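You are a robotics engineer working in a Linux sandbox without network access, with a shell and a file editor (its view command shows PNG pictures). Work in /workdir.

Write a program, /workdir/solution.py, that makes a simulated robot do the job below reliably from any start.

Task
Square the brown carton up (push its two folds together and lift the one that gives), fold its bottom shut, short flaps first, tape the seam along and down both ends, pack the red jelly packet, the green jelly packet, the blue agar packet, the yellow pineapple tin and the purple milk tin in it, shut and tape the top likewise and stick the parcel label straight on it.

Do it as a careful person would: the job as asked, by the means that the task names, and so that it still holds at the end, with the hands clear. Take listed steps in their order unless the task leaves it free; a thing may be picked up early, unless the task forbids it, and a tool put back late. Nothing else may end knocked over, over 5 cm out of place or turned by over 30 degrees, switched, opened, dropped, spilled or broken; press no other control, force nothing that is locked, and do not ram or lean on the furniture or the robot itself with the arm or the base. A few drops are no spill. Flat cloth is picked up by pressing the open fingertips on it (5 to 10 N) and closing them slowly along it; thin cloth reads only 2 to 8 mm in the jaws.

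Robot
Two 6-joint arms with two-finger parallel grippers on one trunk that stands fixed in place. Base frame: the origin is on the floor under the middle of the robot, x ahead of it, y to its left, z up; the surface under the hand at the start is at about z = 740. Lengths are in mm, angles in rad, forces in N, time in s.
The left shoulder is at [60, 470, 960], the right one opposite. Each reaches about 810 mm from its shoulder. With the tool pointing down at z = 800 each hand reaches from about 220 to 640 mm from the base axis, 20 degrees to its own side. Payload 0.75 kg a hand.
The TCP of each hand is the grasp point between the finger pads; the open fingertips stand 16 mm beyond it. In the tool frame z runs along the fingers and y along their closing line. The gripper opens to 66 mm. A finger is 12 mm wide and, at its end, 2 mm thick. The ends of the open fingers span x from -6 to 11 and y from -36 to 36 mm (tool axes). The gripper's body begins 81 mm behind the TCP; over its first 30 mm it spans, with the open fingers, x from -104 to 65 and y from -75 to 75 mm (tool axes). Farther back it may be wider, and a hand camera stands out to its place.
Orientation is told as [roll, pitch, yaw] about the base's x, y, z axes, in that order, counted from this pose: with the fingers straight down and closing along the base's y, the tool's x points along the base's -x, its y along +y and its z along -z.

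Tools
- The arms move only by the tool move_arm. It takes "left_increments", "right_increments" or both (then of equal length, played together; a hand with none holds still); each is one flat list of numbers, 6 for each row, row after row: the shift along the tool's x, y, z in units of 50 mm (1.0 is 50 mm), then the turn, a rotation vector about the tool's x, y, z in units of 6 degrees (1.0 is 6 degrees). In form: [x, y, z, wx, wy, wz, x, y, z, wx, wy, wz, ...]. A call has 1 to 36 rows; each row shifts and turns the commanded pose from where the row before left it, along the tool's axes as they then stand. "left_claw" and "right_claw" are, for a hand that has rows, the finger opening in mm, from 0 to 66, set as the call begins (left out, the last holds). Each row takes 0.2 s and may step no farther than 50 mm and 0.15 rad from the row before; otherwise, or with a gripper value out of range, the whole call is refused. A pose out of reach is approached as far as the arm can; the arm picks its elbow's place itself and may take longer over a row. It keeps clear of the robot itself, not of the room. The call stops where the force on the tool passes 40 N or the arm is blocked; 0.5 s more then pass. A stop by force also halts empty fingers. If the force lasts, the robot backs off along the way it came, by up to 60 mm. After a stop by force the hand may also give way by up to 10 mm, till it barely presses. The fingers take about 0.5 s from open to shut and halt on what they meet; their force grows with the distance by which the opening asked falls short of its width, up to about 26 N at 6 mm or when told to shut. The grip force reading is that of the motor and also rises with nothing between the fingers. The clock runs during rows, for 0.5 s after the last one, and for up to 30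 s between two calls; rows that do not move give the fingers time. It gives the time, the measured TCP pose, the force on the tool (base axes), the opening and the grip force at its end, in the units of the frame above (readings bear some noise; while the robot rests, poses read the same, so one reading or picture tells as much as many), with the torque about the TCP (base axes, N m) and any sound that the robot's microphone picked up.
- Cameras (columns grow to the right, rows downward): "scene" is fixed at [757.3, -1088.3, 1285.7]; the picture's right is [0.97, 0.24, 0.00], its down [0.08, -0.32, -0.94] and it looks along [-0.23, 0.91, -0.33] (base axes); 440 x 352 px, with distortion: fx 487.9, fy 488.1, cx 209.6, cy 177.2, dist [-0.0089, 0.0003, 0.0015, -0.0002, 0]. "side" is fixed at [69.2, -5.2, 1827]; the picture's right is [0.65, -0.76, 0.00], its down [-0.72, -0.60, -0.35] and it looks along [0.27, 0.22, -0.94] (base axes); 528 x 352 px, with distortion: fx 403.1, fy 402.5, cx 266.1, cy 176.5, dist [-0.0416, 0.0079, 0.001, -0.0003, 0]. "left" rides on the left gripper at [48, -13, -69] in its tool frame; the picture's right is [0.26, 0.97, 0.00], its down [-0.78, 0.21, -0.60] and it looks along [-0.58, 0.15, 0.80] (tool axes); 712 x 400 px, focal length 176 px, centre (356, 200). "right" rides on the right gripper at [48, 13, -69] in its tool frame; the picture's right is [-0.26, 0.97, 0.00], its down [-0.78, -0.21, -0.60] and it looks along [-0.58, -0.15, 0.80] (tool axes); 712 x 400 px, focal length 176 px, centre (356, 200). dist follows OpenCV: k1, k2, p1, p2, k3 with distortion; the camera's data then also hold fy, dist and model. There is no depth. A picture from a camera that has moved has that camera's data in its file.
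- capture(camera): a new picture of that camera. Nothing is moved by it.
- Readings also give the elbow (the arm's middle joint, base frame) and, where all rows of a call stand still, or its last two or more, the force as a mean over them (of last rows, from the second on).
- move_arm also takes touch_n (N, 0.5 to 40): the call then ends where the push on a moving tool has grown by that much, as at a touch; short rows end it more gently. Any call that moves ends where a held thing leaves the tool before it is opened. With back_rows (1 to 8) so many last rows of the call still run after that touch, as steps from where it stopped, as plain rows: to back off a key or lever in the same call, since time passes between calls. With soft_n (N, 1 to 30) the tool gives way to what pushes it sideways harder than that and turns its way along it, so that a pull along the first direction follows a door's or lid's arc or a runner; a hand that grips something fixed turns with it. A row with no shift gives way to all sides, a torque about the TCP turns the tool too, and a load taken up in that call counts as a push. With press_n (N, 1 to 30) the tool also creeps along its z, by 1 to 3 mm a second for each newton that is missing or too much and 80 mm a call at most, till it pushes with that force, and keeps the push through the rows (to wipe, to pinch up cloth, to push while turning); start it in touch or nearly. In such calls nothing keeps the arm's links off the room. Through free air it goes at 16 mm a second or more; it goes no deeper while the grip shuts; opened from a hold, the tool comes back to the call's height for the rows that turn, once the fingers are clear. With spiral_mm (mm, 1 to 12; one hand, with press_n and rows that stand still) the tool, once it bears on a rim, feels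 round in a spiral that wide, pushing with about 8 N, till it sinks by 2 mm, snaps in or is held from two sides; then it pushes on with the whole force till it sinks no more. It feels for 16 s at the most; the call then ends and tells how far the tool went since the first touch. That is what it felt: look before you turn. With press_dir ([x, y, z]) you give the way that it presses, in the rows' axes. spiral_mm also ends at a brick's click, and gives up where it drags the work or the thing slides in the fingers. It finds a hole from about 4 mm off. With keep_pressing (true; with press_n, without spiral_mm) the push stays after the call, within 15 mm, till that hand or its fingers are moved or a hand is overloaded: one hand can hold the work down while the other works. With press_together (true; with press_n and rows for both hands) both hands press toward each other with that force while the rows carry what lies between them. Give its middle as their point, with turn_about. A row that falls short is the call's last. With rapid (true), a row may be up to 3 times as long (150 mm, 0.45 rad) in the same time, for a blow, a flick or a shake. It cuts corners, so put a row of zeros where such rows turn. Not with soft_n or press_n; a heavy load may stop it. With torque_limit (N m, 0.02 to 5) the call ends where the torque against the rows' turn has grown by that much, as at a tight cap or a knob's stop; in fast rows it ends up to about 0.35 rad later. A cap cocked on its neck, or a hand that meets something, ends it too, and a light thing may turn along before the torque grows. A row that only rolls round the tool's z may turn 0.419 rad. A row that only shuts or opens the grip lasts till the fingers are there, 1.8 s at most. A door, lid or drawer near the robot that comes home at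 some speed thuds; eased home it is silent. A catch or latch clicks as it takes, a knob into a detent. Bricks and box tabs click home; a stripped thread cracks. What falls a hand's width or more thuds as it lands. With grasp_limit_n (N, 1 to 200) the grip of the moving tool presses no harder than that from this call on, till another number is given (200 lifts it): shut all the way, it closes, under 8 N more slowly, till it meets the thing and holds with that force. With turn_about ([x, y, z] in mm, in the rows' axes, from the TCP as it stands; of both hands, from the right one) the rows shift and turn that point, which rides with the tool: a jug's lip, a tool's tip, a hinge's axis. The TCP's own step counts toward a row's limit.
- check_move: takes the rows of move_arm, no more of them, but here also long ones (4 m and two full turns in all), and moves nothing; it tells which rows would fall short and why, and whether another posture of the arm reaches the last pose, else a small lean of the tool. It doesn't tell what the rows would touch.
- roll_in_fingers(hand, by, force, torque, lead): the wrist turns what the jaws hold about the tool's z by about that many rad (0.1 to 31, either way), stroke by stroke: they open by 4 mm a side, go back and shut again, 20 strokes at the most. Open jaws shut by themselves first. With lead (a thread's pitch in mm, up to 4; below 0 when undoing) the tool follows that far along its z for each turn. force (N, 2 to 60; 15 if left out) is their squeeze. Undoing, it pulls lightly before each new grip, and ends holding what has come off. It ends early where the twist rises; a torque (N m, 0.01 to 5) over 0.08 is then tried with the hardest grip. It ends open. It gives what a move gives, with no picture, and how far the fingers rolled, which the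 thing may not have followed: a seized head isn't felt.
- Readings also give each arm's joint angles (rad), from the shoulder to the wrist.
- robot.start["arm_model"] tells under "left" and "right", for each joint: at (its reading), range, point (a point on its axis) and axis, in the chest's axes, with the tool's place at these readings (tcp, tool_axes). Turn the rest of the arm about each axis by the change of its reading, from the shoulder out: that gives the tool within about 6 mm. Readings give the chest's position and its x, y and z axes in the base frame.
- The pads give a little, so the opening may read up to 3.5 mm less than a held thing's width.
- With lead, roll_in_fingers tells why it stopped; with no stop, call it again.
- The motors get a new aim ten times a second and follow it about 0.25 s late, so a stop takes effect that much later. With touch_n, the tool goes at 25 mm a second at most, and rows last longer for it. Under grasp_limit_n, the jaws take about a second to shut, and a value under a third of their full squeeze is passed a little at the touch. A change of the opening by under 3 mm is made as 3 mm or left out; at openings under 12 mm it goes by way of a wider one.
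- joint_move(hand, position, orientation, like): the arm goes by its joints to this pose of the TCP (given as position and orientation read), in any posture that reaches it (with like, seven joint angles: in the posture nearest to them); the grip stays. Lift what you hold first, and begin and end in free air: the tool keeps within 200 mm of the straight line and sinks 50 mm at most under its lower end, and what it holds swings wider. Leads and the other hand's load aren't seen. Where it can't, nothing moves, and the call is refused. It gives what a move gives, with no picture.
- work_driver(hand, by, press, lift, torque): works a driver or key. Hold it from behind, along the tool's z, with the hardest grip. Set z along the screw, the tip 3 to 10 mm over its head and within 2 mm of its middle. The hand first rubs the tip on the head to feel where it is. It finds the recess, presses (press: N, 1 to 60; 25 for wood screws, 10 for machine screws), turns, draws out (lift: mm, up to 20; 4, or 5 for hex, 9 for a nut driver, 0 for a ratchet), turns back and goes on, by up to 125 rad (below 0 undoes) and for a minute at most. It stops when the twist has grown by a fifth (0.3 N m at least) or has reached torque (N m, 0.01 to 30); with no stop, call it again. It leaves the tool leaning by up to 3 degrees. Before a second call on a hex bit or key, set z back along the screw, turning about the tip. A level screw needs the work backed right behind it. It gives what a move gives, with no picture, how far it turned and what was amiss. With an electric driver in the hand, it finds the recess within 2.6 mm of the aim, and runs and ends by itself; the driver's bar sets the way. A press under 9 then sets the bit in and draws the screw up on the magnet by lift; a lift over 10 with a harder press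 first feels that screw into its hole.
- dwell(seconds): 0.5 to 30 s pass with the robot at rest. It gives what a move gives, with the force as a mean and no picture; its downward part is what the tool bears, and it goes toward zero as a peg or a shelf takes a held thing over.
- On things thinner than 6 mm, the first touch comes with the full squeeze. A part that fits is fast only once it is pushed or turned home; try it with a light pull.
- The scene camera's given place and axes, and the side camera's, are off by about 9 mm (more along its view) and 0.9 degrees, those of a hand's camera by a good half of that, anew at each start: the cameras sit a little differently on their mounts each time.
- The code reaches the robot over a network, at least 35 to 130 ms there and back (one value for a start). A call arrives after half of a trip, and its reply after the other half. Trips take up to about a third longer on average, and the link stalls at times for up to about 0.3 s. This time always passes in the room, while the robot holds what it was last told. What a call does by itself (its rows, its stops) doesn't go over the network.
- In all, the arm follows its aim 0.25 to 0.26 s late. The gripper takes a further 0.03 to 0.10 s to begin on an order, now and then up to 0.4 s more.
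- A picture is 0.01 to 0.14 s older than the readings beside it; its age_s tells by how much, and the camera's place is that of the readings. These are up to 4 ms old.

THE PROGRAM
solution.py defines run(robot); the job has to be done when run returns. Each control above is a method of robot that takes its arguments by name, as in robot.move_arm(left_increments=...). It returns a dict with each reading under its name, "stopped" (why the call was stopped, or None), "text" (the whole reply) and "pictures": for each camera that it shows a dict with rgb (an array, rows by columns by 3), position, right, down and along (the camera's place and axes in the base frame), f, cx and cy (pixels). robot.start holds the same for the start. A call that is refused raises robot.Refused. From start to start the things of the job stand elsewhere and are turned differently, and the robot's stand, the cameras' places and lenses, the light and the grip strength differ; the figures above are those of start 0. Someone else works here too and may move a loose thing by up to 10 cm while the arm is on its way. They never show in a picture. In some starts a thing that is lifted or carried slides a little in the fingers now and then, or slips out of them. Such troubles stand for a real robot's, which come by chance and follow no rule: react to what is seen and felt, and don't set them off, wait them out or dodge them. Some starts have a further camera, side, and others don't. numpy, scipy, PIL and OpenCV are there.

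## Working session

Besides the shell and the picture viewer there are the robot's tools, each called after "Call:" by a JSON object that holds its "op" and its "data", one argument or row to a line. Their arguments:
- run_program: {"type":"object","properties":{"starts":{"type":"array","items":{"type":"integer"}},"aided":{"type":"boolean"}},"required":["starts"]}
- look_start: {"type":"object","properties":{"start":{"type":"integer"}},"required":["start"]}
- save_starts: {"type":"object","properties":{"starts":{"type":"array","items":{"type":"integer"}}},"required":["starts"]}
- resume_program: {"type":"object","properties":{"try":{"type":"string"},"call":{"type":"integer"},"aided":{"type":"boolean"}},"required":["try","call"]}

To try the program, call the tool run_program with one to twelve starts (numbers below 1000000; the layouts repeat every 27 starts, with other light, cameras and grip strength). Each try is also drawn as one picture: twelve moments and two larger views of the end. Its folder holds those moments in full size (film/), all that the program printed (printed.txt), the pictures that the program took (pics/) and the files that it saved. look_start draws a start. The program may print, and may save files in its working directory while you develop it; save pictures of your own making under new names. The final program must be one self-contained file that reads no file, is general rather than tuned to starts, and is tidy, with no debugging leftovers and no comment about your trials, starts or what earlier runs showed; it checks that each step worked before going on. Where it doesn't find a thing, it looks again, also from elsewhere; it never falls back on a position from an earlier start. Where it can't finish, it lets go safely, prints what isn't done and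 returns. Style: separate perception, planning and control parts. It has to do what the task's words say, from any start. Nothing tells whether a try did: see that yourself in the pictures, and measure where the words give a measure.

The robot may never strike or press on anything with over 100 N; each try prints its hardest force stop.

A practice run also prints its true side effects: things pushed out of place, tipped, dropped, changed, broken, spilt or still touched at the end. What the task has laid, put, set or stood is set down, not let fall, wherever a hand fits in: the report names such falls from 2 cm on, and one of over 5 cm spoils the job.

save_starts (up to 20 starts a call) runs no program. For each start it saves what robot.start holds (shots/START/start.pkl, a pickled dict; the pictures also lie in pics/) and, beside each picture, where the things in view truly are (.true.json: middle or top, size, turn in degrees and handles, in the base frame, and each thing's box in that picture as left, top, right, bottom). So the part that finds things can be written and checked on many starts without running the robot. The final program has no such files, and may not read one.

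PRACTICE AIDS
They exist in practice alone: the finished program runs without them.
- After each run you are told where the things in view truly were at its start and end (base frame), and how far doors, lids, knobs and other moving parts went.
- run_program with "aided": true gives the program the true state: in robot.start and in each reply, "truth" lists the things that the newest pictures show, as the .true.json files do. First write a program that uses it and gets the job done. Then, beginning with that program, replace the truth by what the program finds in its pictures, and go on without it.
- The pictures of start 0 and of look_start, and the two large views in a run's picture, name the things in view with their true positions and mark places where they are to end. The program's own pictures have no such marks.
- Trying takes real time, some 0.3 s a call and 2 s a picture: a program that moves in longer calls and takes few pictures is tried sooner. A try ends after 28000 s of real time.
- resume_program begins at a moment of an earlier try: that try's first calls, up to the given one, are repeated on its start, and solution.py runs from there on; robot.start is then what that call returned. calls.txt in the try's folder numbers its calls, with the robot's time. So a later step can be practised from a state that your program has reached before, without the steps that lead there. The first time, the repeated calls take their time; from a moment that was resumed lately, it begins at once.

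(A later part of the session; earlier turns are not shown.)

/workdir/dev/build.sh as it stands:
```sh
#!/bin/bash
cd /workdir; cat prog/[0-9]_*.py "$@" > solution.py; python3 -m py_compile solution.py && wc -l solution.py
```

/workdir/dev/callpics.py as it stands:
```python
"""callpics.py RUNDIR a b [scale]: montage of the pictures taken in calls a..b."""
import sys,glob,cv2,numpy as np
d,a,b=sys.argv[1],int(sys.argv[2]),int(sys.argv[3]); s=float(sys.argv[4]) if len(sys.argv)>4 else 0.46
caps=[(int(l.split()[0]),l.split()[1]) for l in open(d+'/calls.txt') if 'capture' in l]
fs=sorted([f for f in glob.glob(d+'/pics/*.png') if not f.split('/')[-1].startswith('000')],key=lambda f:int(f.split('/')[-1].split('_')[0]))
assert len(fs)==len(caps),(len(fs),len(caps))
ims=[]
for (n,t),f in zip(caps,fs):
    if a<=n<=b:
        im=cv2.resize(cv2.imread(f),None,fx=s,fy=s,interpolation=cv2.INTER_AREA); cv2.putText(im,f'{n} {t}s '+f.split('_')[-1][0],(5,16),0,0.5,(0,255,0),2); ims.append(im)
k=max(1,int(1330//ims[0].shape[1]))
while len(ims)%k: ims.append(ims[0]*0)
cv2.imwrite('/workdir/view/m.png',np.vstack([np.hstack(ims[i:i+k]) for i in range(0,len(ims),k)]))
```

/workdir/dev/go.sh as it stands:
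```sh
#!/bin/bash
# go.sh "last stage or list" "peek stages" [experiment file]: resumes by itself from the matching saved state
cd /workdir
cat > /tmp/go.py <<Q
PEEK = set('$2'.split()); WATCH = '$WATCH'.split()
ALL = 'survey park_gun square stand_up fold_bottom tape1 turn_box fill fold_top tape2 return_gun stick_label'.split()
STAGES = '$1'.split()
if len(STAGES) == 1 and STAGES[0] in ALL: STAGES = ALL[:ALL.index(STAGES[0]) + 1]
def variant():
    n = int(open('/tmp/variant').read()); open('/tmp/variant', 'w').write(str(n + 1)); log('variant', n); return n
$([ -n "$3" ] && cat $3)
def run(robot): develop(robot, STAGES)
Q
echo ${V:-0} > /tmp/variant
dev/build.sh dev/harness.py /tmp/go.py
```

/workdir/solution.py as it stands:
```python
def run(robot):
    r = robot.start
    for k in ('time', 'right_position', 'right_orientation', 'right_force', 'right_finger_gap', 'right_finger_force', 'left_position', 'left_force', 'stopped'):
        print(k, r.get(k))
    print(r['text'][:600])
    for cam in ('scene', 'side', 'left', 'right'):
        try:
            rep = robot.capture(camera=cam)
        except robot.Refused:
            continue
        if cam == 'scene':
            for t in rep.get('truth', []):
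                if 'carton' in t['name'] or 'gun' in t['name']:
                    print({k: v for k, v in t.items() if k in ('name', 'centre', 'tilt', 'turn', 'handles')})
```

Call:
{"op": "resume_program", "data": {
  "try": "187_start1098",
  "call": 207,
  "aided": true
}}

```text
start 1098: the program ran to its end; ended at 482 s after 4 calls; force stops 0; side effects: pc carton back bottom is still touched; pc carton front bottom is still touched; pc gun is still touched; picture: runs/189_start1098/film.png
truly, at the start (base frame, mm): brown carton middle [497.0, 183.0, 742.0], turned -111.0 degrees; red jelly packet middle [362.0, 437.0, 755.0], turned -110.0 degrees; brown carton inside top [460.0, 197.0, 818.0], turned -111.0 degrees; green jelly packet middle [448.0, 411.0, 755.0], turned -86.0 degrees; blue agar packet middle [477.0, 528.0, 752.0], turned -67.0 degrees; yellow pineapple tin middle [351.0, 531.0, 758.0], turned -106.0 degrees; purple milk tin middle [423.0, -285.0, 757.0], turned -108.0 degrees; parcel label middle [577.0, 463.0, 815.0], turned -76.0 degrees; brown carton right bottom flap middle [357.0, 44.0, 744.0], turned to -0.0 degrees (shut 90.0, open 0.0); brown carton back bottom flap middle [364.0, 74.0, 751.0], turned to 0.0 degrees (shut 90.0, open 0.0); brown carton back wall middle [442.0, 43.0, 751.0], turned to 178.0 degrees (shut 90.0, open 0.0); brown carton back top flap middle [521.0, 13.0, 751.0], turned to 0.0 degrees (shut 90.0, open 0.0); brown carton front bottom flap middle [419.0, 213.0, 742.0], turned to 0.0 degrees (shut 90.0, open 0.0); brown carton left bottom flap middle [433.0, 240.0, 748.0], turned to 0.0 degrees (shut 90.0, open 0.0); brown carton left wall middle [508.0, 211.0, 748.0], turned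 to 2.0 degrees (shut 90.0, open 0.0); red tape gun middle [510.0, -165.0, 769.0], turned 10.0 degrees
truly, at the end (base frame, mm): brown carton middle [357.0, -63.0, 861.0], turned -50.0 degrees; red jelly packet middle [362.0, 437.0, 755.0], turned -110.0 degrees; brown carton inside top [416.0, -13.0, 901.0], turned -50.0 degrees; green jelly packet middle [448.0, 411.0, 755.0], turned -86.0 degrees; blue agar packet middle [477.0, 528.0, 752.0], turned -67.0 degrees; yellow pineapple tin middle [351.0, 531.0, 758.0], turned -106.0 degrees; purple milk tin middle [405.0, -288.0, 757.0], turned -122.0 degrees; parcel label middle [577.0, 463.0, 815.0], turned -76.0 degrees; brown carton back bottom flap middle [449.0, 7.0, 907.0], turned to 90.5 degrees (shut 90.0, open 0.0); brown carton front bottom flap middle [386.0, -38.0, 907.0], turned to 90.5 degrees (shut 90.0, open 0.0); brown carton right bottom flap middle [464.0, -67.0, 898.0], turned to 97.6 degrees (shut 90.0, open 0.0); brown carton left bottom flap middle [372.0, 36.0, 898.0], turned to 97.2 degrees (shut 90.0, open 0.0); brown carton back wall middle [478.0, 32.0, 861.0], turned to 92.6 degrees (shut 90.0, open 0.0); red tape gun middle [329.0, 93.0, 1034.0], turned 127.0 degrees; brown carton right wall middle [487.0, -97.0, 861.0], turned to 87.4 degrees (shut 90.0, open 0.0); brown carton left wall middle [349.0, 66.0, 861.0], turned to 87.4 degrees (shut 90.0, open 0.0)
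truly, parts that move: brown carton right bottom flap turns from 90 (shut) to 0 (open) degrees: -0 at the start, -1.5 to 172 on the way, 97.6 at the end; brown carton back bottom flap turns from 90 (shut) to 0 (open) degrees: 0 at the start, 0 to 90.5 on the way, 90.5 at the end; brown carton back wall turns from 90 (shut) to 0 (open) degrees: 178 at the start, 45 to 178 on the way, 92.6 at the end; brown carton back top flap turns from 90 (shut) to 0 (open) degrees: 0 at the start, -0.5 to 2.9 on the way, -0.5 at the end; brown carton front bottom flap turns from 90 (shut) to 0 (open) degrees: 0 at the start, 0 to 90.5 on the way, 90.5 at the end; brown carton left bottom flap turns from 90 (shut) to 0 (open) degrees: 0 at the start, -1.9 to 172 on the way, 97.2 at the end; brown carton left wall turns from 90 (shut) to 0 (open) degrees: 2 at the start, 2 to 135 on the way, 87.4 at the end; brown carton left top flap turns from 90 (shut) to 0 (open) degrees: 0 at the start, 0 to 0 on the way, 0 at the end
time 481.2
right_position [350.2, 69.9, 1097.9]
right_orientation [0.126, -0.818, 0.682]
right_force [2.6, 18.7, 0.1]
right_finger_gap 22.0
right_finger_force 32.6
left_position [437.1, -7.0, 930.2]
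left_force [-2.2, 1.7, 21.0]
stopped None
time: 481.2
left_position: [437.1, -7.0, 930.2]
left_orientation: [-0.077, -1.011, -1.822]
left_force: [-2.2, 1.7, 21.0]
left_wrist_torque: [-0.08, -0.09, 0.04]
left_finger_gap: 65.6
left_finger_force: 0.1
left_joint angles: [0.632, 0.78, 0.0, 1.114, 1.087, 1.162, -1.66]
left_elbow: [264.1, 319.8, 1130.8]
right_position: [350.2, 69.9, 1097.9]
right_orientation: [0.126, -0.818, 0.682]
right_force: [2.6, 18.7, 0.1]
right_wrist_torque: [0.38, 0.58, -0.15]
right_finger_gap: 22.0
right_finger_force: 32.6
right_joint angles: [1.147, 0.4, 0.0, 1.103, -0.284, 0.855, 0.508]
right_elbow: [130.9, -313.2,
{'name': 'brown carton', 'centre': [357.0, -63.0, 861.0], 'tilt': 90}
{'name': 'brown carton inside'}
{'name': 'brown carton back bottom flap', 'centre': [449.0, 7.0, 907.0], 'handles': [[449.0, -38.0, 906.0]]}
{'name': 'brown carton front bottom flap', 'centre': [386.0, -38.0, 907.0], 'handles': [[387.0, 7.0, 906.0]]}
{'name': 'brown carton left bottom flap', 'centre': [372.0, 36.0, 898.0], 'handles': [[409.0, 28.0, 895.0]]}
{'name': 'brown carton back wall', 'centre': [478.0, 32.0, 861.0]}
{'name': 'red tape gun', 'centre': [329.0, 94.0, 1034.0], 'tilt': 89, 'handles': [[352.0, 65.0, 1122.0]]}
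{'name': 'brown carton left wall', 'centre': [349.0, 66.0, 861.0]}
{'name': 'brown carton back top flap', 'centre': [479.0, 32.0, 778.0], 'handles': [[479.0, 32.0, 748.0]]}
{'name': 'brown carton front top flap', 'centre': [358.0, -62.0, 778.0], 'handles': [[359.0, -61.0, 748.0]]}
```

Call:
{"op": "resume_program", "data": {
  "try": "187_start1098",
  "call": 210,
  "aided": true
}}

```text
start 1098: the program ran to its end; ended at 495 s after 4 calls; force stops 0; side effects: pc gun is still touched; picture: runs/190_start1098/film.png
truly, at the start (base frame, mm): brown carton middle [497.0, 183.0, 742.0], turned -111.0 degrees; red jelly packet middle [362.0, 437.0, 755.0], turned -110.0 degrees; brown carton inside top [460.0, 197.0, 818.0], turned -111.0 degrees; green jelly packet middle [448.0, 411.0, 755.0], turned -86.0 degrees; blue agar packet middle [477.0, 528.0, 752.0], turned -67.0 degrees; yellow pineapple tin middle [351.0, 531.0, 758.0], turned -106.0 degrees; purple milk tin middle [423.0, -285.0, 757.0], turned -108.0 degrees; parcel label middle [577.0, 463.0, 815.0], turned -76.0 degrees; brown carton right bottom flap middle [357.0, 44.0, 744.0], turned to -0.0 degrees (shut 90.0, open 0.0); brown carton back bottom flap middle [364.0, 74.0, 751.0], turned to 0.0 degrees (shut 90.0, open 0.0); brown carton back wall middle [442.0, 43.0, 751.0], turned to 178.0 degrees (shut 90.0, open 0.0); brown carton back top flap middle [521.0, 13.0, 751.0], turned to 0.0 degrees (shut 90.0, open 0.0); brown carton front bottom flap middle [419.0, 213.0, 742.0], turned to 0.0 degrees (shut 90.0, open 0.0); brown carton left bottom flap middle [433.0, 240.0, 748.0], turned to 0.0 degrees (shut 90.0, open 0.0); brown carton left wall middle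 [508.0, 211.0, 748.0], turned to 2.0 degrees (shut 90.0, open 0.0); red tape gun middle [510.0, -165.0, 769.0], turned 10.0 degrees
truly, at the end (base frame, mm): brown carton middle [512.0, -238.0, 861.0], turned -48.0 degrees; red jelly packet middle [362.0, 437.0, 755.0], turned -110.0 degrees; brown carton inside top [570.0, -187.0, 901.0], turned -48.0 degrees; green jelly packet middle [448.0, 411.0, 755.0], turned -86.0 degrees; blue agar packet middle [477.0, 528.0, 752.0], turned -67.0 degrees; yellow pineapple tin middle [351.0, 531.0, 758.0], turned -106.0 degrees; purple milk tin middle [405.0, -288.0, 757.0], turned -122.0 degrees; parcel label middle [577.0, 463.0, 815.0], turned -76.0 degrees; red tape gun middle [534.0, -119.0, 1029.0], turned 128.0 degrees; brown carton back bottom flap middle [603.0, -166.0, 907.0], turned to 90.4 degrees (shut 90.0, open 0.0); brown carton front bottom flap middle [541.0, -213.0, 907.0], turned to 90.5 degrees (shut 90.0, open 0.0); brown carton left bottom flap middle [525.0, -139.0, 899.0], turned to 96.7 degrees (shut 90.0, open 0.0); brown carton right bottom flap middle [619.0, -240.0, 899.0], turned to 96.9 degrees (shut 90.0, open 0.0); brown carton back wall middle [631.0, -141.0, 861.0], turned to 92.6 degrees (shut 90.0, open 0.0); brown carton left wall middle [501.0, -109.0, 861.0], turned to 87.4 degrees (shut 90.0, open 0.0); brown carton right wall middle [643.0, -269.0, 861.0], turned to 87.4 degrees (shut 90.0, open 0.0)
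truly, parts that move: brown carton right bottom flap turns from 90 (shut) to 0 (open) degrees: -0 at the start, -0 to 97.6 on the way, 96.9 at the end; brown carton back bottom flap turns from 90 (shut) to 0 (open) degrees: 0 at the start, 0 to 90.5 on the way, 90.4 at the end; brown carton back wall turns from 90 (shut) to 0 (open) degrees: 178 at the start, 92.6 to 178 on the way, 92.6 at the end; brown carton back top flap turns from 90 (shut) to 0 (open) degrees: 0 at the start, -0.5 to 0 on the way, -0.5 at the end; brown carton front bottom flap turns from 90 (shut) to 0 (open) degrees: 0 at the start, 0 to 90.5 on the way, 90.5 at the end; brown carton left bottom flap turns from 90 (shut) to 0 (open) degrees: 0 at the start, 0 to 97.2 on the way, 96.7 at the end; brown carton left wall turns from 90 (shut) to 0 (open) degrees: 2 at the start, 2 to 87.4 on the way, 87.4 at the end; brown carton right wall turns from 90 (shut) to 0 (open) degrees: 87.4 at the start, 87.4 to 87.4 on the way, 87.4 at the end
time 495.2
right_position [567.8, -160.0, 1068.7]
right_orientation [0.836, -0.689, 0.23]
right_force [-11.6, -3.3, -5.9]
right_finger_gap 21.6
right_finger_force 31.8
left_position [485.0, 100.9, 1016.7]
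left_force [5.9, -2.2, -0.8]
stopped None
time: 495.2
left_position: [485.0, 100.9, 1016.7]
left_orientation: [-0.08, -1.002, -1.599]
left_force: [5.9, -2.2, -0.8]
left_wrist_torque: [0.05, -0.01, -0.07]
left_finger_gap: 65.6
left_finger_force: 0.1
left_joint angles: [0.426, 0.506, 0.0, 1.3, 1.049, 1.192, -1.564]
left_elbow: [240.1, 388.8, 1193.8]
right_position: [567.8, -160.0, 1068.7]
right_orientation: [0.836, -0.689, 0.23]
right_force: [-11.6, -3.3, -5.9]
right_wrist_torque: [-0.28, -0.33, -0.17]
right_finger_gap: 21.6
right_finger_force: 31.8
right_joint angles: [0.309, 0.447, 0.0, 1.234, 0.993, 1.004, -0.604]
right_elbow: [234.9
{'name': 'brown carton', 'centre': [512.0, -238.0, 861.0], 'tilt': 90}
{'name': 'brown carton inside'}
{'name': 'red tape gun', 'centre': [534.0, -119.0, 1029.0], 'tilt': 86, 'handles': [[579.0, -175.0, 1091.0]]}
{'name': 'brown carton back bottom flap', 'centre': [603.0, -166.0, 907.0], 'handles': [[603.0, -211.0, 907.0]]}
{'name': 'brown carton front bottom flap', 'centre': [541.0, -213.0, 907.0], 'handles': [[541.0, -167.0, 907.0]]}
{'name': 'brown carton left bottom flap', 'centre': [525.0, -139.0, 899.0], 'handles': [[562.0, -147.0, 895.0]]}
{'name': 'brown carton right bottom flap', 'centre': [619.0, -240.0, 899.0], 'handles': [[582.0, -232.0, 895.0]]}
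{'name': 'brown carton back wall', 'centre': [631.0, -141.0, 861.0]}
{'name': 'brown carton left wall', 'centre': [501.0, -109.0, 861.0]}
{'name': 'brown carton right wall', 'centre': [643.0, -269.0, 861.0]}
```

```bash
cd /workdir && dev/go.sh tape1 "tape1" && tail -3 solution.py
```

```text
2756 solution.py
    n = int(open('/tmp/variant').read()); open('/tmp/variant', 'w').write(str(n + 1)); log('variant', n); return n

def run(robot): develop(robot, STAGES)
```

Call:
{"op": "run_program", "data": {
  "starts": [1098],
  "aided": true
}}

```text
start 1098: the program ran to its end; ended at 682 s after 428 calls; force stops 0; side effects: none; picture: runs/191_start1098/film.png
truly, at the start (base frame, mm): brown carton middle [497.0, 183.0, 742.0], turned -111.0 degrees; red jelly packet middle [362.0, 437.0, 755.0], turned -110.0 degrees; brown carton inside top [460.0, 197.0, 818.0], turned -111.0 degrees; green jelly packet middle [448.0, 411.0, 755.0], turned -86.0 degrees; blue agar packet middle [477.0, 528.0, 752.0], turned -67.0 degrees; yellow pineapple tin middle [351.0, 531.0, 758.0], turned -106.0 degrees; purple milk tin middle [423.0, -285.0, 757.0], turned -108.0 degrees; parcel label middle [577.0, 463.0, 815.0], turned -76.0 degrees; brown carton right bottom flap middle [357.0, 44.0, 744.0], turned to -0.0 degrees (shut 90.0, open 0.0); brown carton back bottom flap middle [364.0, 74.0, 751.0], turned to 0.0 degrees (shut 90.0, open 0.0); brown carton back wall middle [442.0, 43.0, 751.0], turned to 178.0 degrees (shut 90.0, open 0.0); brown carton back top flap middle [521.0, 13.0, 751.0], turned to 0.0 degrees (shut 90.0, open 0.0); brown carton front bottom flap middle [419.0, 213.0, 742.0], turned to 0.0 degrees (shut 90.0,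 open 0.0); brown carton left bottom flap middle [433.0, 240.0, 748.0], turned to 0.0 degrees (shut 90.0, open 0.0); brown carton left wall middle [508.0, 211.0, 748.0], turned to 2.0 degrees (shut 90.0, open 0.0); red tape gun middle [510.0, -165.0, 769.0], turned 10.0 degrees
truly, at the end (base frame, mm): brown carton middle [356.0, -65.0, 861.0], turned -49.0 degrees; red jelly packet middle [362.0, 437.0, 755.0], turned -110.0 degrees; brown carton inside top [414.0, -14.0, 901.0], turned -49.0 degrees; green jelly packet middle [448.0, 411.0, 755.0], turned -86.0 degrees; blue agar packet middle [477.0, 528.0, 752.0], turned -67.0 degrees; yellow pineapple tin middle [351.0, 531.0, 758.0], turned -106.0 degrees; purple milk tin middle [405.0, -279.0, 757.0], turned -128.0 degrees; parcel label middle [577.0, 463.0, 815.0], turned -76.0 degrees; brown carton left bottom flap middle [369.0, 34.0, 901.0], turned to 93.2 degrees (shut 90.0, open 0.0); brown carton right bottom flap middle [463.0, -67.0, 901.0], turned to 93.9 degrees (shut 90.0, open 0.0); brown carton left wall middle [345.0, 64.0, 861.0], turned to 87.5 degrees (shut 90.0, open 0.0); brown carton right wall middle [487.0, -96.0, 861.0], turned to 87.5 degrees (shut 90.0, open 0.0); brown carton front bottom flap middle [385.0, -39.0, 907.0], turned to 90.4 degrees (shut 90.0, open 0.0); brown carton back bottom flap middle [447.0, 7.0, 907.0], turned to 90.4 degrees (shut 90.0, open 0.0); brown carton left top flap middle [345.0, 64.0, 782.0], turned to 0.0 degrees (shut 90.0, open 0.0); brown carton right top flap middle [487.0, -96.0, 782.0], turned to -0.1 degrees (shut 90.0, open 0.0)
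truly, parts that move: brown carton right bottom flap turns from 90 (shut) to 0 (open) degrees: -0 at the start, -1.1 to 172 on the way, 93.9 at the end; brown carton back bottom flap turns from 90 (shut) to 0 (open) degrees: 0 at the start, -0.8 to 90.4 on the way, 90.4 at the end; brown carton back wall turns from 90 (shut) to 0 (open) degrees: 178 at the start, 45 to 178 on the way, 92.5 at the end; brown carton back top flap turns from 90 (shut) to 0 (open) degrees: 0 at the start, -0.7 to 0.9 on the way, -0.3 at the end; brown carton front bottom flap turns from 90 (shut) to 0 (open) degrees: 0 at the start, -0.5 to 90.5 on the way, 90.4 at the end; brown carton left bottom flap turns from 90 (shut) to 0 (open) degrees: 0 at the start, -0.5 to 172 on the way, 93.2 at the end; brown carton left wall turns from 90 (shut) to 0 (open) degrees: 2 at the start, 2 to 135 on the way, 87.5 at the end; brown carton left top flap turns from 90 (shut) to 0 (open) degrees: 0 at the start, 0 to 0 on the way, 0 at the end
survey 36; park_gun 54; square 106; stand_up 122; fold_bottom 138; tape1 428;
```

```bash
cd /workdir && dev/build.sh >/dev/null; awk '/DONE fold_bottom/,0' runs/191_start1098/log.txt | sed -e 's/ sh .*//' -e 's/tape1 //' | awk '/^#/{if(l)print l; l=$0; next} /^ +T /{l=l " ||" $0; next} {if(l)print l; l=""; print} END{print l}' | sed 's/  */ /g' | cut -c1-170
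```

```text
DONE fold_bottom 138 [346.0, -54.0, 861.0] y-46 t90
#139 r [557 -434 859] e[-1 -2 0] F[1 -1 3] g66/0 || T [346.0, -54.0, 861.0] y-46 t90
 fit gun None
 fit gun [ 462 -433 1] m0.97 n57 s0.8
#142 r [536 -432 818] e[-1 -1 0] F[6 0 1] g51/0 || T [346.0, -54.0, 861.0] y-46 t90
#144 r [523 -433 774] e[0 -2 1] F[11 1 -3] g51/0 || T [346.0, -54.0, 861.0] y-46 t90
#146 r [521 -432 775] e[-1 0 2] F[2 0 0] g22/10 || T [346.0, -54.0, 861.0] y-46 t90
#148 r [505 -433 844] e[52 0 -72] F[-2 0 -1] g0/26 STOP stopped in row 6 (right hand): the held thing left the tool; the commanded pose is now the measured one || T [346.
 LETGO Stopped('stopped in row 6 (right hand): the held thing left the tool; the commanded pose is now the 
#150 l [367 115 1071] e[-1 0 0] F[-1 -1 -1] g66/0 | r [505 -433 844] e[0 0 0] F[4 0 1] g66/0 || T [346.0, -54.0, 861.0] y-46 t90
#152 l [359 139 1110] e[0 0 -4] F[1 -2 -4] g66/0 || T [346.0, -54.0, 861.0] y-46 t90
#155 r [504 -432 996] e[-1 0 -4] F[2 1 -4] g66/0 || T [346.0, -54.0, 861.0] y-46 t90
#158 r [290 -295 1058] e[1 0 -1] F[5 3 1] g66/0 || T [346.0, -54.0, 861.0] y-46 t90
#161 r [381 -226 1045] e[0 1 1] F[-5 -3 -2] g66/0 || T [346.0, -54.0, 861.0] y-46 t90
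#164 r [467 -160 1034] e[0 0 1] F[-6 -6 -1] g66/0 || T [346.0, -54.0, 861.0] y-46 t90
#167 r [567 -394 1034] e[2 -1 2] F[-9 -1 -4] g66/0 || T [346.0, -54.0, 861.0] y-46 t90
#170 r [460 -410 1042] e[2 0 -2] F[10 2 2] g66/0 || T [346.0, -54.0, 861.0] y-46 t90
#173 r [346 -427 1056] e[1 0 -3] F[8 2 2] g66/0 || T [346.0, -54.0, 861.0] y-46 t90
 fit gun None
 fit gun [ 430 -414 2 4] m0.97 n237 s0.9
 fit gun None
 fit gun None
#176 l [366 115 1029] e[1 0 1] F[-5 6 -2] g66/0 | r [363 -117 1027] e[-2 1 0] F[-6 -4 -1] g66/0 || T [346.0, -54.0, 861.0] y-46 t90
 fit taped card [404 -1 -46 88 52 86 53 87] m0.81 n255 s0.4
#180 r [290 -296 1057] e[1 -1 -2] F[6 6 1] g66/0 || T [346.0, -54.0, 861.0] y-46 t90
#183 r [382 -228 1043] e[1 -2 -1] F[-5 -4 -2] g66/0 || T [346.0, -54.0, 861.0] y-46 t90
#186 r [469 -163 1033] e[2 -2 1] F[-6 -5 -2] g66/0 || T [346.0, -54.0, 861.0] y-46 t90
#189 r [568 -396 1033] e[2 -2 1] F[-9 -2 -3] g66/0 || T [346.0, -54.0, 861.0] y-46 t90
#192 r [458 -411 1043] e[1 -2 -1] F[8 2 1] g66/0 || T [346.0, -54.0, 861.0] y-46 t90
#195 r [345 -429 1057] e[0 -2 -2] F[6 1 2] g66/0 || T [346.0, -54.0, 861.0] y-46 t90
 fit gun None
 fit gun None
 fit gun None
 fit gun None
#198 r [259 -265 1057] e[-2 -2 -2] F[4 3 0] g66/0 || T [346.0, -54.0, 861.0] y-46 t90
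#201 r [339 -181 1044] e[-2 0 0] F[-6 -4 -2] g66/0 || T [346.0, -54.0, 861.0] y-46 t90
#204 r [415 -102 1032] e[-1 2 0] F[-6 -6 -2] g66/0 || T [346.0, -54.0, 861.0] y-46 t90
#207 r [552 -320 1032] e[3 -1 0] F[-5 -1 -2] g66/0 || T [346.0, -54.0, 861.0] y-46 t90
#210 r [446 -353 1043] e[1 -2 -1] F[9 3 1] g66/0 || T [346.0, -54.0, 861.0] y-46 t90
#213 r [336 -386 1056] e[1 -1 -3] F[5 2 1] g66/0 || T [346.0, -54.0, 861.0] y-46 t90
 fit gun None
 fit gun [ 429 -414 2 3] m0.98 n218 s1.2
 fit gun None
 fit gun None
#216 r [542 -439 816] e[-1 -2 -2] F[1 0 3] g51/0 || T [346.0, -54.0, 861.0] y-46 t90
#218 r [530 -440 773] e[1 -2 0] F[10 0 -4] g51/0 || T [346.0, -54.0, 861.0] y-46 t90
#220 r [528 -439 773] e[-1 -1 0] F[9 2 -1] g22/10 || T [346.0, -54.0, 861.0] y-46 t90
#222 r [459 -441 913] e[-1 -1 -3] F[8 0 -2] g22/11 || T [346.0, -54.0, 861.0] y-46 t90
#224 r [459 -440 914] e[-1 0 -3] F[8 0 -4] g22/32 || T [346.0, -54.0, 861.0] y-46 t90
#226 r [397 -443 948] e[1 -1 -3] F[7 0 -4] g22/32 || T [346.0, -54.0, 861.0] y-46 t90
#228 r [426 -269 1015] e[0 0 0] F[-7 0 -5] g22/32 || T [346.0, -54.0, 861.0] y-46 t90
#230 l [388 -51 1076] e[0 0 2] F[-7 7 -3] g66/0 || T [346.0, -54.0, 861.0] y-46 t90
 fit gun [53 49 41] m0.82 n89 s0.8
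#233 l [366 115 1073] e[1 -1 -2] F[7 -7 2] g66/0 || T [346.0, -54.0, 861.0] y-46 t90
 fit taped card [404 -3 -46 88 52 87 52 87] m0.95 n224 s0.8
#236 l [422 -18 1007] e[0 -1 0] F[-6 6 -1] g66/0 || T [346.0, -54.0, 861.0] y-46 t90
#238 l [430 -12 924] e[0 0 1] F[-6 3 20] g66/0 || T [347.0, -53.0, 861.0] y-46 t90
#240 r [276 111 1062] e[1 -2 3] F[-3 -12 -7] g22/32 || T [347.0, -53.0, 861.0] y-46 t90
#242 r [297 96 1058] e[19 -8 1] F[-6 -5 -5] g24/33 || T [347.0, -53.0, 861.0] y-46 t90
#244 r [303 88 1105] e[18 -8 -4] F[-5 8 -10] g24/33 || T [347.0, -53.0, 861.0] y-46 t90
#246 r [337 61 1143] e[2 1 -3] F[5 13 -1] g22/32 || T [347.0, -53.0, 861.0] y-46 t90
#248 r [335 57 1133] e[1 -3 3] F[2 6 13] g22/31 rip || T [347.0, -53.0, 861.0] y-46 t90
#250 r [349 42 1134] e[0 -4 3] F[1 7 14] g22/32 rip || T [347.0, -54.0, 861.0] y-46 t90
#252 l [479 94 1008] e[1 0 -1] F[12 -5 0] g66/0 || T [347.0, -54.0, 861.0] y-46 t90
#255 r [559 -171 1083] e[4 -8 -7] F[-10 -2 2] g23/33 rip || T [347.0, -54.0, 861.0] y-46 t90
#257 l [377 33 935] e[0 0 0] F[1 0 3] g66/0 || T [347.0, -54.0, 861.0] y-46 t90
#259 l [376 34 925] e[-1 1 2] F[2 0 27] g66/0 || T [347.0, -54.0, 861.0] y-46 t90
#262 r [609 -220 957] e[-2 2 -2] F[2 -7 1] g22/33 || T [347.0, -54.0, 861.0] y-46 t90
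#264 r [548 -156 1043] e[1 1 1] F[14 1 -4] g23/32 || T [347.0, -54.0, 861.0] y-46 t90
#266 r [491 -241 1153] e[2 1 -2] F[9 2 -4] g22/32 snap || T [347.0, -54.0, 861.0] y-46 t90
#268 l [376 33 982] e[0 0 1] F[1 -1 -5] g66/0 || T [347.0, -53.0, 861.0] y-46 t90
#270 r [464 -429 1016] e[1 1 0] F[1 2 -2] g22/32 || T [347.0, -53.0, 861.0] y-46 t90
#272 r [414 -429 1010] e[1 1 2] F[-6 0 -7] g22/32 || T [347.0, -53.0, 861.0] y-46 t90
#274 r [412 -431 959] e[0 -1 0] F[-2 1 -1] g22/31 || T [347.0, -53.0, 861.0] y-46 t90
#276 r [545 -430 773] e[0 0 0] F[-8 -2 4] g22/14 || T [347.0, -53.0, 861.0] y-46 t90
#278 r [547 -429 773] e[2 1 0] F[-2 0 2] g55/0 || T [347.0, -53.0, 861.0] y-46 t90
#280 r [545 -429 833] e[0 1 0] F[1 0 -5] g55/0 || T [347.0, -53.0, 861.0] y-46 t90
#282 l [368 115 1027] e[2 1 0] F[1 -2 -4] g66/0 | r [364 -120 1026] e[-3 0 -1] F[7 6 2] g66/0 || T [347.0, -53.0, 861.0] y-46 t90
 fit taped card [404 -1 -46 88 86 86 87 84] m0.88 n282 s0.5
#286 l [293 169 1015] e[1 2 -1] F[5 -5 2] g66/0 | r [462 -179 1016] e[1 0 0] F[-9 -4 -2] g66/0 || T [347.0, -53.0, 861.0] y-46 t90
 CHECK ends_are_taped False
#290 l [305 138 1097] e[0 1 1] F[-5 5 -4] g66/0 | r [462 -145 1095] e[-1 1 -1] F[-10 -6 -5] g66/0 || T [347.0, -53.0, 861.0] y-46 t90
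 CHECK ends_are_taped False
#294 r [580 -432 857] e[0 -2 -2] F[-1 0 2] g66/0 || T [347.0, -53.0, 861.0] y-46 t90
 fit gun [ 643 -428 1] m0.67 n58 s0.7
 fit gun [ 476 -431 1] m0.97 n58 s0.7
#297 r [550 -432 819] e[0 -3 1] F[12 1 -4] g51/0 || T [347.0, -53.0, 861.0] y-46 t90
#299 r [537 -430 774] e[1 -1 1] F[11 1 -5] g51/0 || T [347.0, -53.0, 861.0] y-46 t90
#301 r [536 -430 775] e[1 0 2] F[9 2 0] g22/10 || T [347.0, -53.0, 861.0] y-46 t90
#303 r [466 -431 914] e[-1 0 -2] F[9 0 -4] g22/11 || T [347.0, -53.0, 861.0] y-46 t90
#305 r [466 -432 914] e[-1 -1 -2] F[8 1 -6] g22/32 || T [347.0, -53.0, 861.0] y-46 t90
#307 r [402 -432 947] e[-1 0 -4] F[7 2 -4] g22/32 || T [347.0, -53.0, 861.0] y-46 t90
#309 r [428 -270 1022] e[2 -1 7] F[-6 -1 -2] g26/32 || T [347.0, -53.0, 861.0] y-46 t90
#311 l [389 -50 1077] e[1 0 2] F[-6 6 0] g66/0 || T [347.0, -53.0, 861.0] y-46 t90
 fit gun None
#314 l [387 -49 1163] e[-1 1 3] F[-8 9 -7] g66/0 || T [347.0, -53.0, 861.0] y-46 t90
 fit gun None
#317 l [375 31 1045] e[2 1 0] F[9 -8 -1] g66/0 || T [347.0, -53.0, 861.0] y-46 t90
 fit gun None
 LETGO Mishap('the gun lies badly in the fingers')
#320 l [367 71 1072] e[0 1 -2] F[7 -7 -1] g66/0 || T [347.0, -53.0, 861.0] y-46 t90
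#322 r [414 -430 1086] e[2 0 1] F[7 2 -1] g22/32 || T [347.0, -53.0, 861.0] y-46 t90
#324 r [419 -427 1040] e[7 3 82] F[-2 1 -2] g22/34 STOP stopped in row 14 (right hand): the force on the tool changed by as much as was asked; the commanded pose now || T
#326 r [626 -436 773] e[-4 -6 0] F[-13 0 10] g22/12 || T [347.0, -53.0, 861.0] y-46 t90
#328 r [625 -436 766] e[-5 -6 -7] F[-3 0 2] g55/0 || T [347.0, -53.0, 861.0] y-46 t90
#330 r [625 -435 825] e[-5 -5 -8] F[2 0 -5] g55/0 || T [347.0, -53.0, 861.0] y-46 t90
#332 l [366 72 1073] e[0 0 1] F[-1 1 -1] g66/0 | r [625 -435 826] e[-5 -5 -7] F[0 0 -5] g66/0 || T [347.0, -53.0, 861.0] y-46 t90
#334 l [360 111 1097] e[0 -2 -4] F[7 -6 0] g66/0 || T [347.0, -53.0, 861.0] y-46 t90
#337 r [626 -435 862] e[-4 -5 -8] F[2 0 -4] g66/0 || T [347.0, -53.0, 861.0] y-46 t90
#340 l [364 116 1028] e[-2 -1 1] F[-6 5 -1] g66/0 | r [366 -118 1029] e[0 0 1] F[-3 -4 -1] g66/0 || T [347.0, -53.0, 861.0] y-46 t90
 fit taped card [404 -1 -46 88 87 88 87 89] m0.80 n241 s0.5
#344 l [293 168 1015] e[1 1 -1] F[6 -6 2] g66/0 | r [461 -180 1017] e[1 -2 0] F[-8 -3 -3] g66/0 || T [347.0, -53.0, 861.0] y-46 t90
 CHECK ends_are_taped False
#348 l [306 139 1097] e[0 2 1] F[-5 5 -4] g66/0 | r [462 -145 1095] e[-1 1 0] F[-10 -5 -5] g66/0 || T [347.0, -53.0, 861.0] y-46 t90
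 CHECK ends_are_taped False
#352 r [580 -432 858] e[0 -2 -1] F[1 1 4] g66/0 || T [347.0, -53.0, 861.0] y-46 t90
 fit gun None
 fit gun [ 470 -440 1] m0.80 n55 s0.7
#355 r [544 -439 818] e[0 0 0] F[12 1 -3] g52/0 || T [347.0, -53.0, 861.0] y-46 t90
#357 r [531 -440 773] e[1 -2 0] F[11 0 -4] g52/0 || T [347.0, -53.0, 861.0] y-46 t90
#359 r [532 -440 775] e[1 -1 2] F[6 0 0] g22/10 || T [347.0, -53.0, 861.0] y-46 t90
#361 r [461 -440 914] e[0 0 -2] F[10 1 -3] g22/11 || T [347.0, -53.0, 861.0] y-46 t90
#363 r [461 -441 914] e[0 -1 -2] F[10 0 -5] g22/32 || T [347.0, -53.0, 861.0] y-46 t90
#365 r [397 -441 948] e[-1 0 -3] F[8 1 -4] g22/32 || T [347.0, -53.0, 861.0] y-46 t90
#367 r [426 -269 1016] e[0 0 1] F[-8 -1 -6] g22/32 || T [347.0, -53.0, 861.0] y-46 t90
#369 l [389 -49 1077] e[2 1 2] F[-6 7 0] g66/0 || T [347.0, -53.0, 861.0] y-46 t90
 fit gun [52 46 41] m0.85 n92 s0.8
#372 l [367 116 1030] e[1 0 -2] F[6 -6 0] g66/0 || T [347.0, -53.0, 861.0] y-46 t90
 fit taped card [404 -2 -46 88 89 89 87 89] m0.91 n155 s0.8
#375 l [419 -18 1006] e[-2 -1 -1] F[-8 9 -4] g66/0 || T [347.0, -53.0, 861.0] y-46 t90
#377 l [428 -12 925] e[-1 0 2] F[-7 4 20] g66/0 || T [356.0, -64.0, 861.0] y-49 t90
#379 r [282 119 1059] e[2 -1 3] F[-3 -13 -8] g22/32 || T [356.0, -64.0, 861.0] y-49 t90
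#381 r [310 98 1057] e[26 -12 2] F[-4 -2 -4] g24/33 || T [357.0, -65.0, 861.0] y-49 t90
#383 r [318 91 1102] e[28 -12 -5] F[-2 7 -10] g24/33 rip, rip || T [357.0, -65.0, 861.0] y-49 t90
#385 r [342 67 1141] e[2 0 -3] F[5 16 1] g22/32 || T [357.0, -65.0, 861.0] y-49 t90
#387 r [341 63 1130] e[1 -3 2] F[3 8 15] g22/32 rip || T [357.0, -65.0, 861.0] y-49 t90
#389 r [355 49 1130] e[2 -4 2] F[2 8 14] g22/32 rip || T [356.0, -66.0, 861.0] y-49 t90
#391 l [480 95 1008] e[2 1 0] F[12 -6 -1] g66/0 || T [356.0, -66.0, 861.0] y-49 t90
#394 r [563 -165 1082] e[6 -9 -7] F[-9 -2 1] g23/33 rip || T [357.0, -65.0, 861.0] y-49 t90
#396 l [376 33 937] e[0 -1 1] F[1 -1 4] g66/0 || T [357.0, -65.0, 861.0] y-49 t90
#398 l [375 34 925] e[-1 0 3] F[2 2 29] g66/0 || T [357.0, -65.0, 861.0] y-49 t90
#401 r [618 -224 958] e[5 -9 0] F[6 -8 1] g23/32 || T [357.0, -65.0, 861.0] y-49 t90
#403 r [558 -159 1049] e[ 7 -10 8] F[15 -2 -1] g23/33 || T [357.0, -65.0, 861.0] y-49 t90
#405 r [494 -236 1152] e[2 -1 -1] F[10 3 -2] g22/33 snap || T [357.0, -65.0, 861.0] y-49 t90
#407 l [376 33 981] e[0 -1 0] F[1 -1 -5] g66/0 || T [356.0, -65.0, 861.0] y-49 t90
#409 r [464 -430 1017] e[1 0 2] F[5 2 -2] g22/32 || T [356.0, -65.0, 861.0] y-49 t90
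#411 r [414 -430 1011] e[1 0 3] F[-7 -1 -6] g22/33 || T [356.0, -65.0, 861.0] y-49 t90
#413 r [413 -432 961] e[0 -2 2] F[-1 0 0] g22/32 || T [356.0, -65.0, 861.0] y-49 t90
#415 r [544 -431 775] e[-1 -1 2] F[-9 -2 4] g22/14 || T [356.0, -65.0, 861.0] y-49 t90
#417 r [546 -431 773] e[1 -1 0] F[-5 0 3] g55/0 || T [356.0, -65.0, 861.0] y-49 t90
#419 r [545 -431 835] e[0 -1 2] F[1 0 -5] g55/0 || T [356.0, -65.0, 861.0] y-49 t90
#421 l [366 115 1027] e[1 0 0] F[2 -2 -5] g66/0 | r [366 -119 1028] e[0 0 0] F[7 6 2] g66/0 || T [356.0, -65.0, 861.0] y-49 t90
 fit taped card [416 -15 -49 88 86 85 87 85] m0.89 n298 s0.5
#425 l [307 156 1014] e[0 0 -2] F[7 -5 2] g66/0 | r [469 -198 1017] e[0 -3 0] F[-8 -3 -2] g66/0 || T [356.0, -65.0, 861.0] y-49 t90
DONE 428 [356.0, -65.0, 861.0] y-49 t90
```

```bash
cd /workdir && python3 dev/callpics.py runs/187_start1087 235 400; sed -n 564,737p prog/4_job.py
```

```text
    def see_good(self, good, astray):
        """Update its spot and give it as it lies; if it may have tumbled, look from high up first."""
        def glances(spot, number):
            way = picking(good, spot, [])
            return {nearer_hand(spot): glance(way.p, way.R, (0, 0, 85), number)}

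        def options():
            last_seen = [(good, self.goods[good])]
            yield from [] if astray else last_seen
            for number in range(TRIES):
                yield from find_fallen_good(self.sweep(lookouts(number), 290), good, self.gun)
            yield from last_seen
        for lying, spot in options():
            if lying == good:
                spot = self.follow_up(lambda views, near: find_good(views, good, near), glances, spot, CARRYING)
            if spot:
                self.goods[good] = spot
                return lying
        raise Trouble(f'the {good.name} is not to be found')

    def pack(self, good):
        def act(number):
            nonlocal lying, released
            released = False
            self.centre_box(SPLAYED, 30, 9)
            lying = self.see_good(good, number > 0)
            spot = self.goods[good]
            hand = nearer_hand(spot)
            others = {other: place for other, place in self.goods.items() if other != good}
            way = picking(lying, spot, obstacles(others, self.label, self.gun, self.box))
            middle = way.R.T @ (spot.at(height=lying.height / 2) - way.p) * (1, 0, 1)
            arms.travel({hand: drawn_back(way, 55)}, 120 if lying == good else CARRYING, claw=opening_for(lying))
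            arms.move({hand: way}, step=5, touch=BUMP)
            arms.stay([hand], 8, claw=0, grip=GENTLE)
            check_hold(hand)
            arms.carry(hand, Load(1))
            free = from_under_flaps(self.box, lying, spot, way)
            self.set_down = partial(carry, hand, free)
            arms.move({hand: lifting(hand, lying, way, free)}, step=30)
            self.see_box(SPLAYED, hands=[other for other in HANDS if other != hand], afar=True)
            if not self.box.spot.is_near(WORK, 45, 14):
                raise Mishap('the box has moved')
            carry(hand, packing(self.box, lying, middle))
            released = True

        def carry(hand, way):
            check_hold(hand)
            arms.move({hand: bringing(hand, lying, arms.goal(hand), way)}, step=30, spin=7)
            arms.move({hand: way}, step=10)
            self.set_down = None
            arms.carry(hand)
            held = arms.gap(hand)
            arms.stay([hand], 3, claw=min(max(held, lying.width) + 6, OPEN))
            if arms.gap(hand) < held + 2:
                raise Mishap('the fingers do not open')
            arms.move({hand: [drawn_back(way, 30), highest(hand, way, 190)]}, step=20)

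        def check_hold(hand):
            if not -6 < arms.gap(hand) - lying.width < 9:
                raise Mishap(f'the fingers do not hold the {good.name}')

        def done():
            """It shows in the box, or it was held till the fingers opened in a box that has stayed put."""
            before = self.box.spot
            self.see_box(SPLAYED, hands=[nearer_hand(self.goods[good])])
            spot = self.box.spot
            return shows_in_box(self.views, lying, spot) or released and (spot.is_near(before, 15, 8) or self.search(
                lambda views: shows_in_box(views, lying, spot), lambda n: box_glance(spot, 150, n), 195))
        arms, lying, released = self.arms, good, False
        self.repeat(f'the {good.name} cannot be packed', act, done, 2 * TRIES)
        del self.goods[good]

    def fill(self):
        self.splay()
        for good in GOODS:
            self.pack(good)

    def hold_short_flaps(self):
        """They spring back, so the right hand stays on them."""
        arms, box = self.arms, self.box
        short = folding_short(box)
        arms.travel(firsts(short), 210, claw=4)
        arms.move({hand: ways[1] for hand, ways in short.items()})
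        arms.move({hand: ways[2:] for hand, ways in short.items()}, step=10, hold=10)
        arms.move(off_short(box), step=15)
        arms.move({'right': bridging(box)[:2]}, claw=OPEN)
        arms.move({'right': bridging(box)[2:]}, step=8)

    def hold_far_flap(self):
        """A long flap that meets a short one's edge stops the hand, or pushes the box away."""
        arms = self.arms
        half_way, down = holding_far_long(self.box)
        arms.move({'left': to_far_long(self.box)}, step=20)
        before = arms.view('right')
        arms.move({'left': half_way}, step=8)
        if np.linalg.norm(arms.lag('left')) > 16 or has_slid(before, arms.view('right')):
            raise Mishap('a long flap jams')
        arms.move({'left': down}, step=8)

    def fold_top(self):
        def act(number):
            if number:
                self.centre_box(self.flaps, 26, 6)
                self.bend_out(long=True, start=36)
                self.see_box(*HALF_FOLDED)
            self.hold_short_flaps()
            self.hold_far_flap()
            arms.move({'right': off_bridge(self.box)}, step=15)
            arms.move({'right': outside_long(self.box, 'right', 165, 20)[1]}, claw=4)
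            arms.move({'right': folding_long(self.box, 'right', -60)}, step=8)
            self.let_long_flaps_go()
        arms = self.arms
        self.see_box(SPLAYED)
        self.centre_box(SPLAYED, 26, 6)
        self.repeat('the flaps do not fold', act, self.long_flaps_folded, TRIES + 1)

    # ---- The label ---------------------------------------------------------------------

    def see_label(self):
        def glances(spot, number):
            return {'left': glance(spot.at(height=FEEDER), aim(spot.yaw, 30), (0, 0, 90), number)}
        for number in range(TRIES):
            found = self.follow_up(sought_label().find, glances, self.label, 220)
            if found:
                self.label = found
                return
            self.label = next(iter(sought_label().guess(self.sweep(lookouts(number), 290))), self.label)
        raise Trouble('the label is not to be found')

    def stick_label(self):
        def act(number):
            box = self.box
            self.see_label()
            peel, lay = peeling(self.label), laying_label(box)
            arms.travel({'left': peel[0]}, 170, claw=24)
            arms.move({'left': peel[1]}, step=8)
            arms.stay(['left'], 8, claw=0, grip=FIRM)
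            arms.move({'left': peel[2:]}, step=7)
            arms.move({'left': lay[0], 'right': ready_to_dab(box)}, claw={'right': 44})
            arms.move({'left': lay[1:5]}, step=5)
            arms.move({'right': raised(dabbing(box, 28)[0], 45)})
            arms.move({'right': dabbing(box, 28)}, step=5)
            arms.move({'left': lay[5]}, claw=12, hold=3)
            arms.move({'left': lay[6:]}, step=8)
            arms.move({'right': dabbing(box, -28)}, step=5)
            arms.shift('right', 100 * Z)

        def stuck():
            box = self.box
            sought = sought_label(box.top, range(-90, 90, 6))
            return self.search(lambda views: sought.find(views, box.spot),
                               lambda n: {'right': box_glance(box.spot, box.top, n)['right']}, box.top + 100, TRIES)
        arms = self.arms
        self.see_box(SHUT, kind='taped card')
        self.centre_box(SHUT, 35, 8, 'taped card')
        arms.rest('right')
        label = self.repeat('the label is not on the box', act, stuck)
        arms.rest(*HANDS)
        if abs(wrap(label.yaw - self.box.spot.yaw, 0, 180)) > 10:
            raise Trouble('the label sticks askew')


def run(robot):
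    job = Job(robot)
    steps = job.steps()
    for number, (name, step) in enumerate(steps):
        try:
            step()
        except (Trouble, ArithmeticError, ValueError) as trouble:
            job.let_go()
            print(f'Could not {name}: {trouble}.')
            print('Not done:', '; '.join(name for name, _ in steps[number:]) + '.')
            return
    print('The box is packed, taped and labelled.')
```

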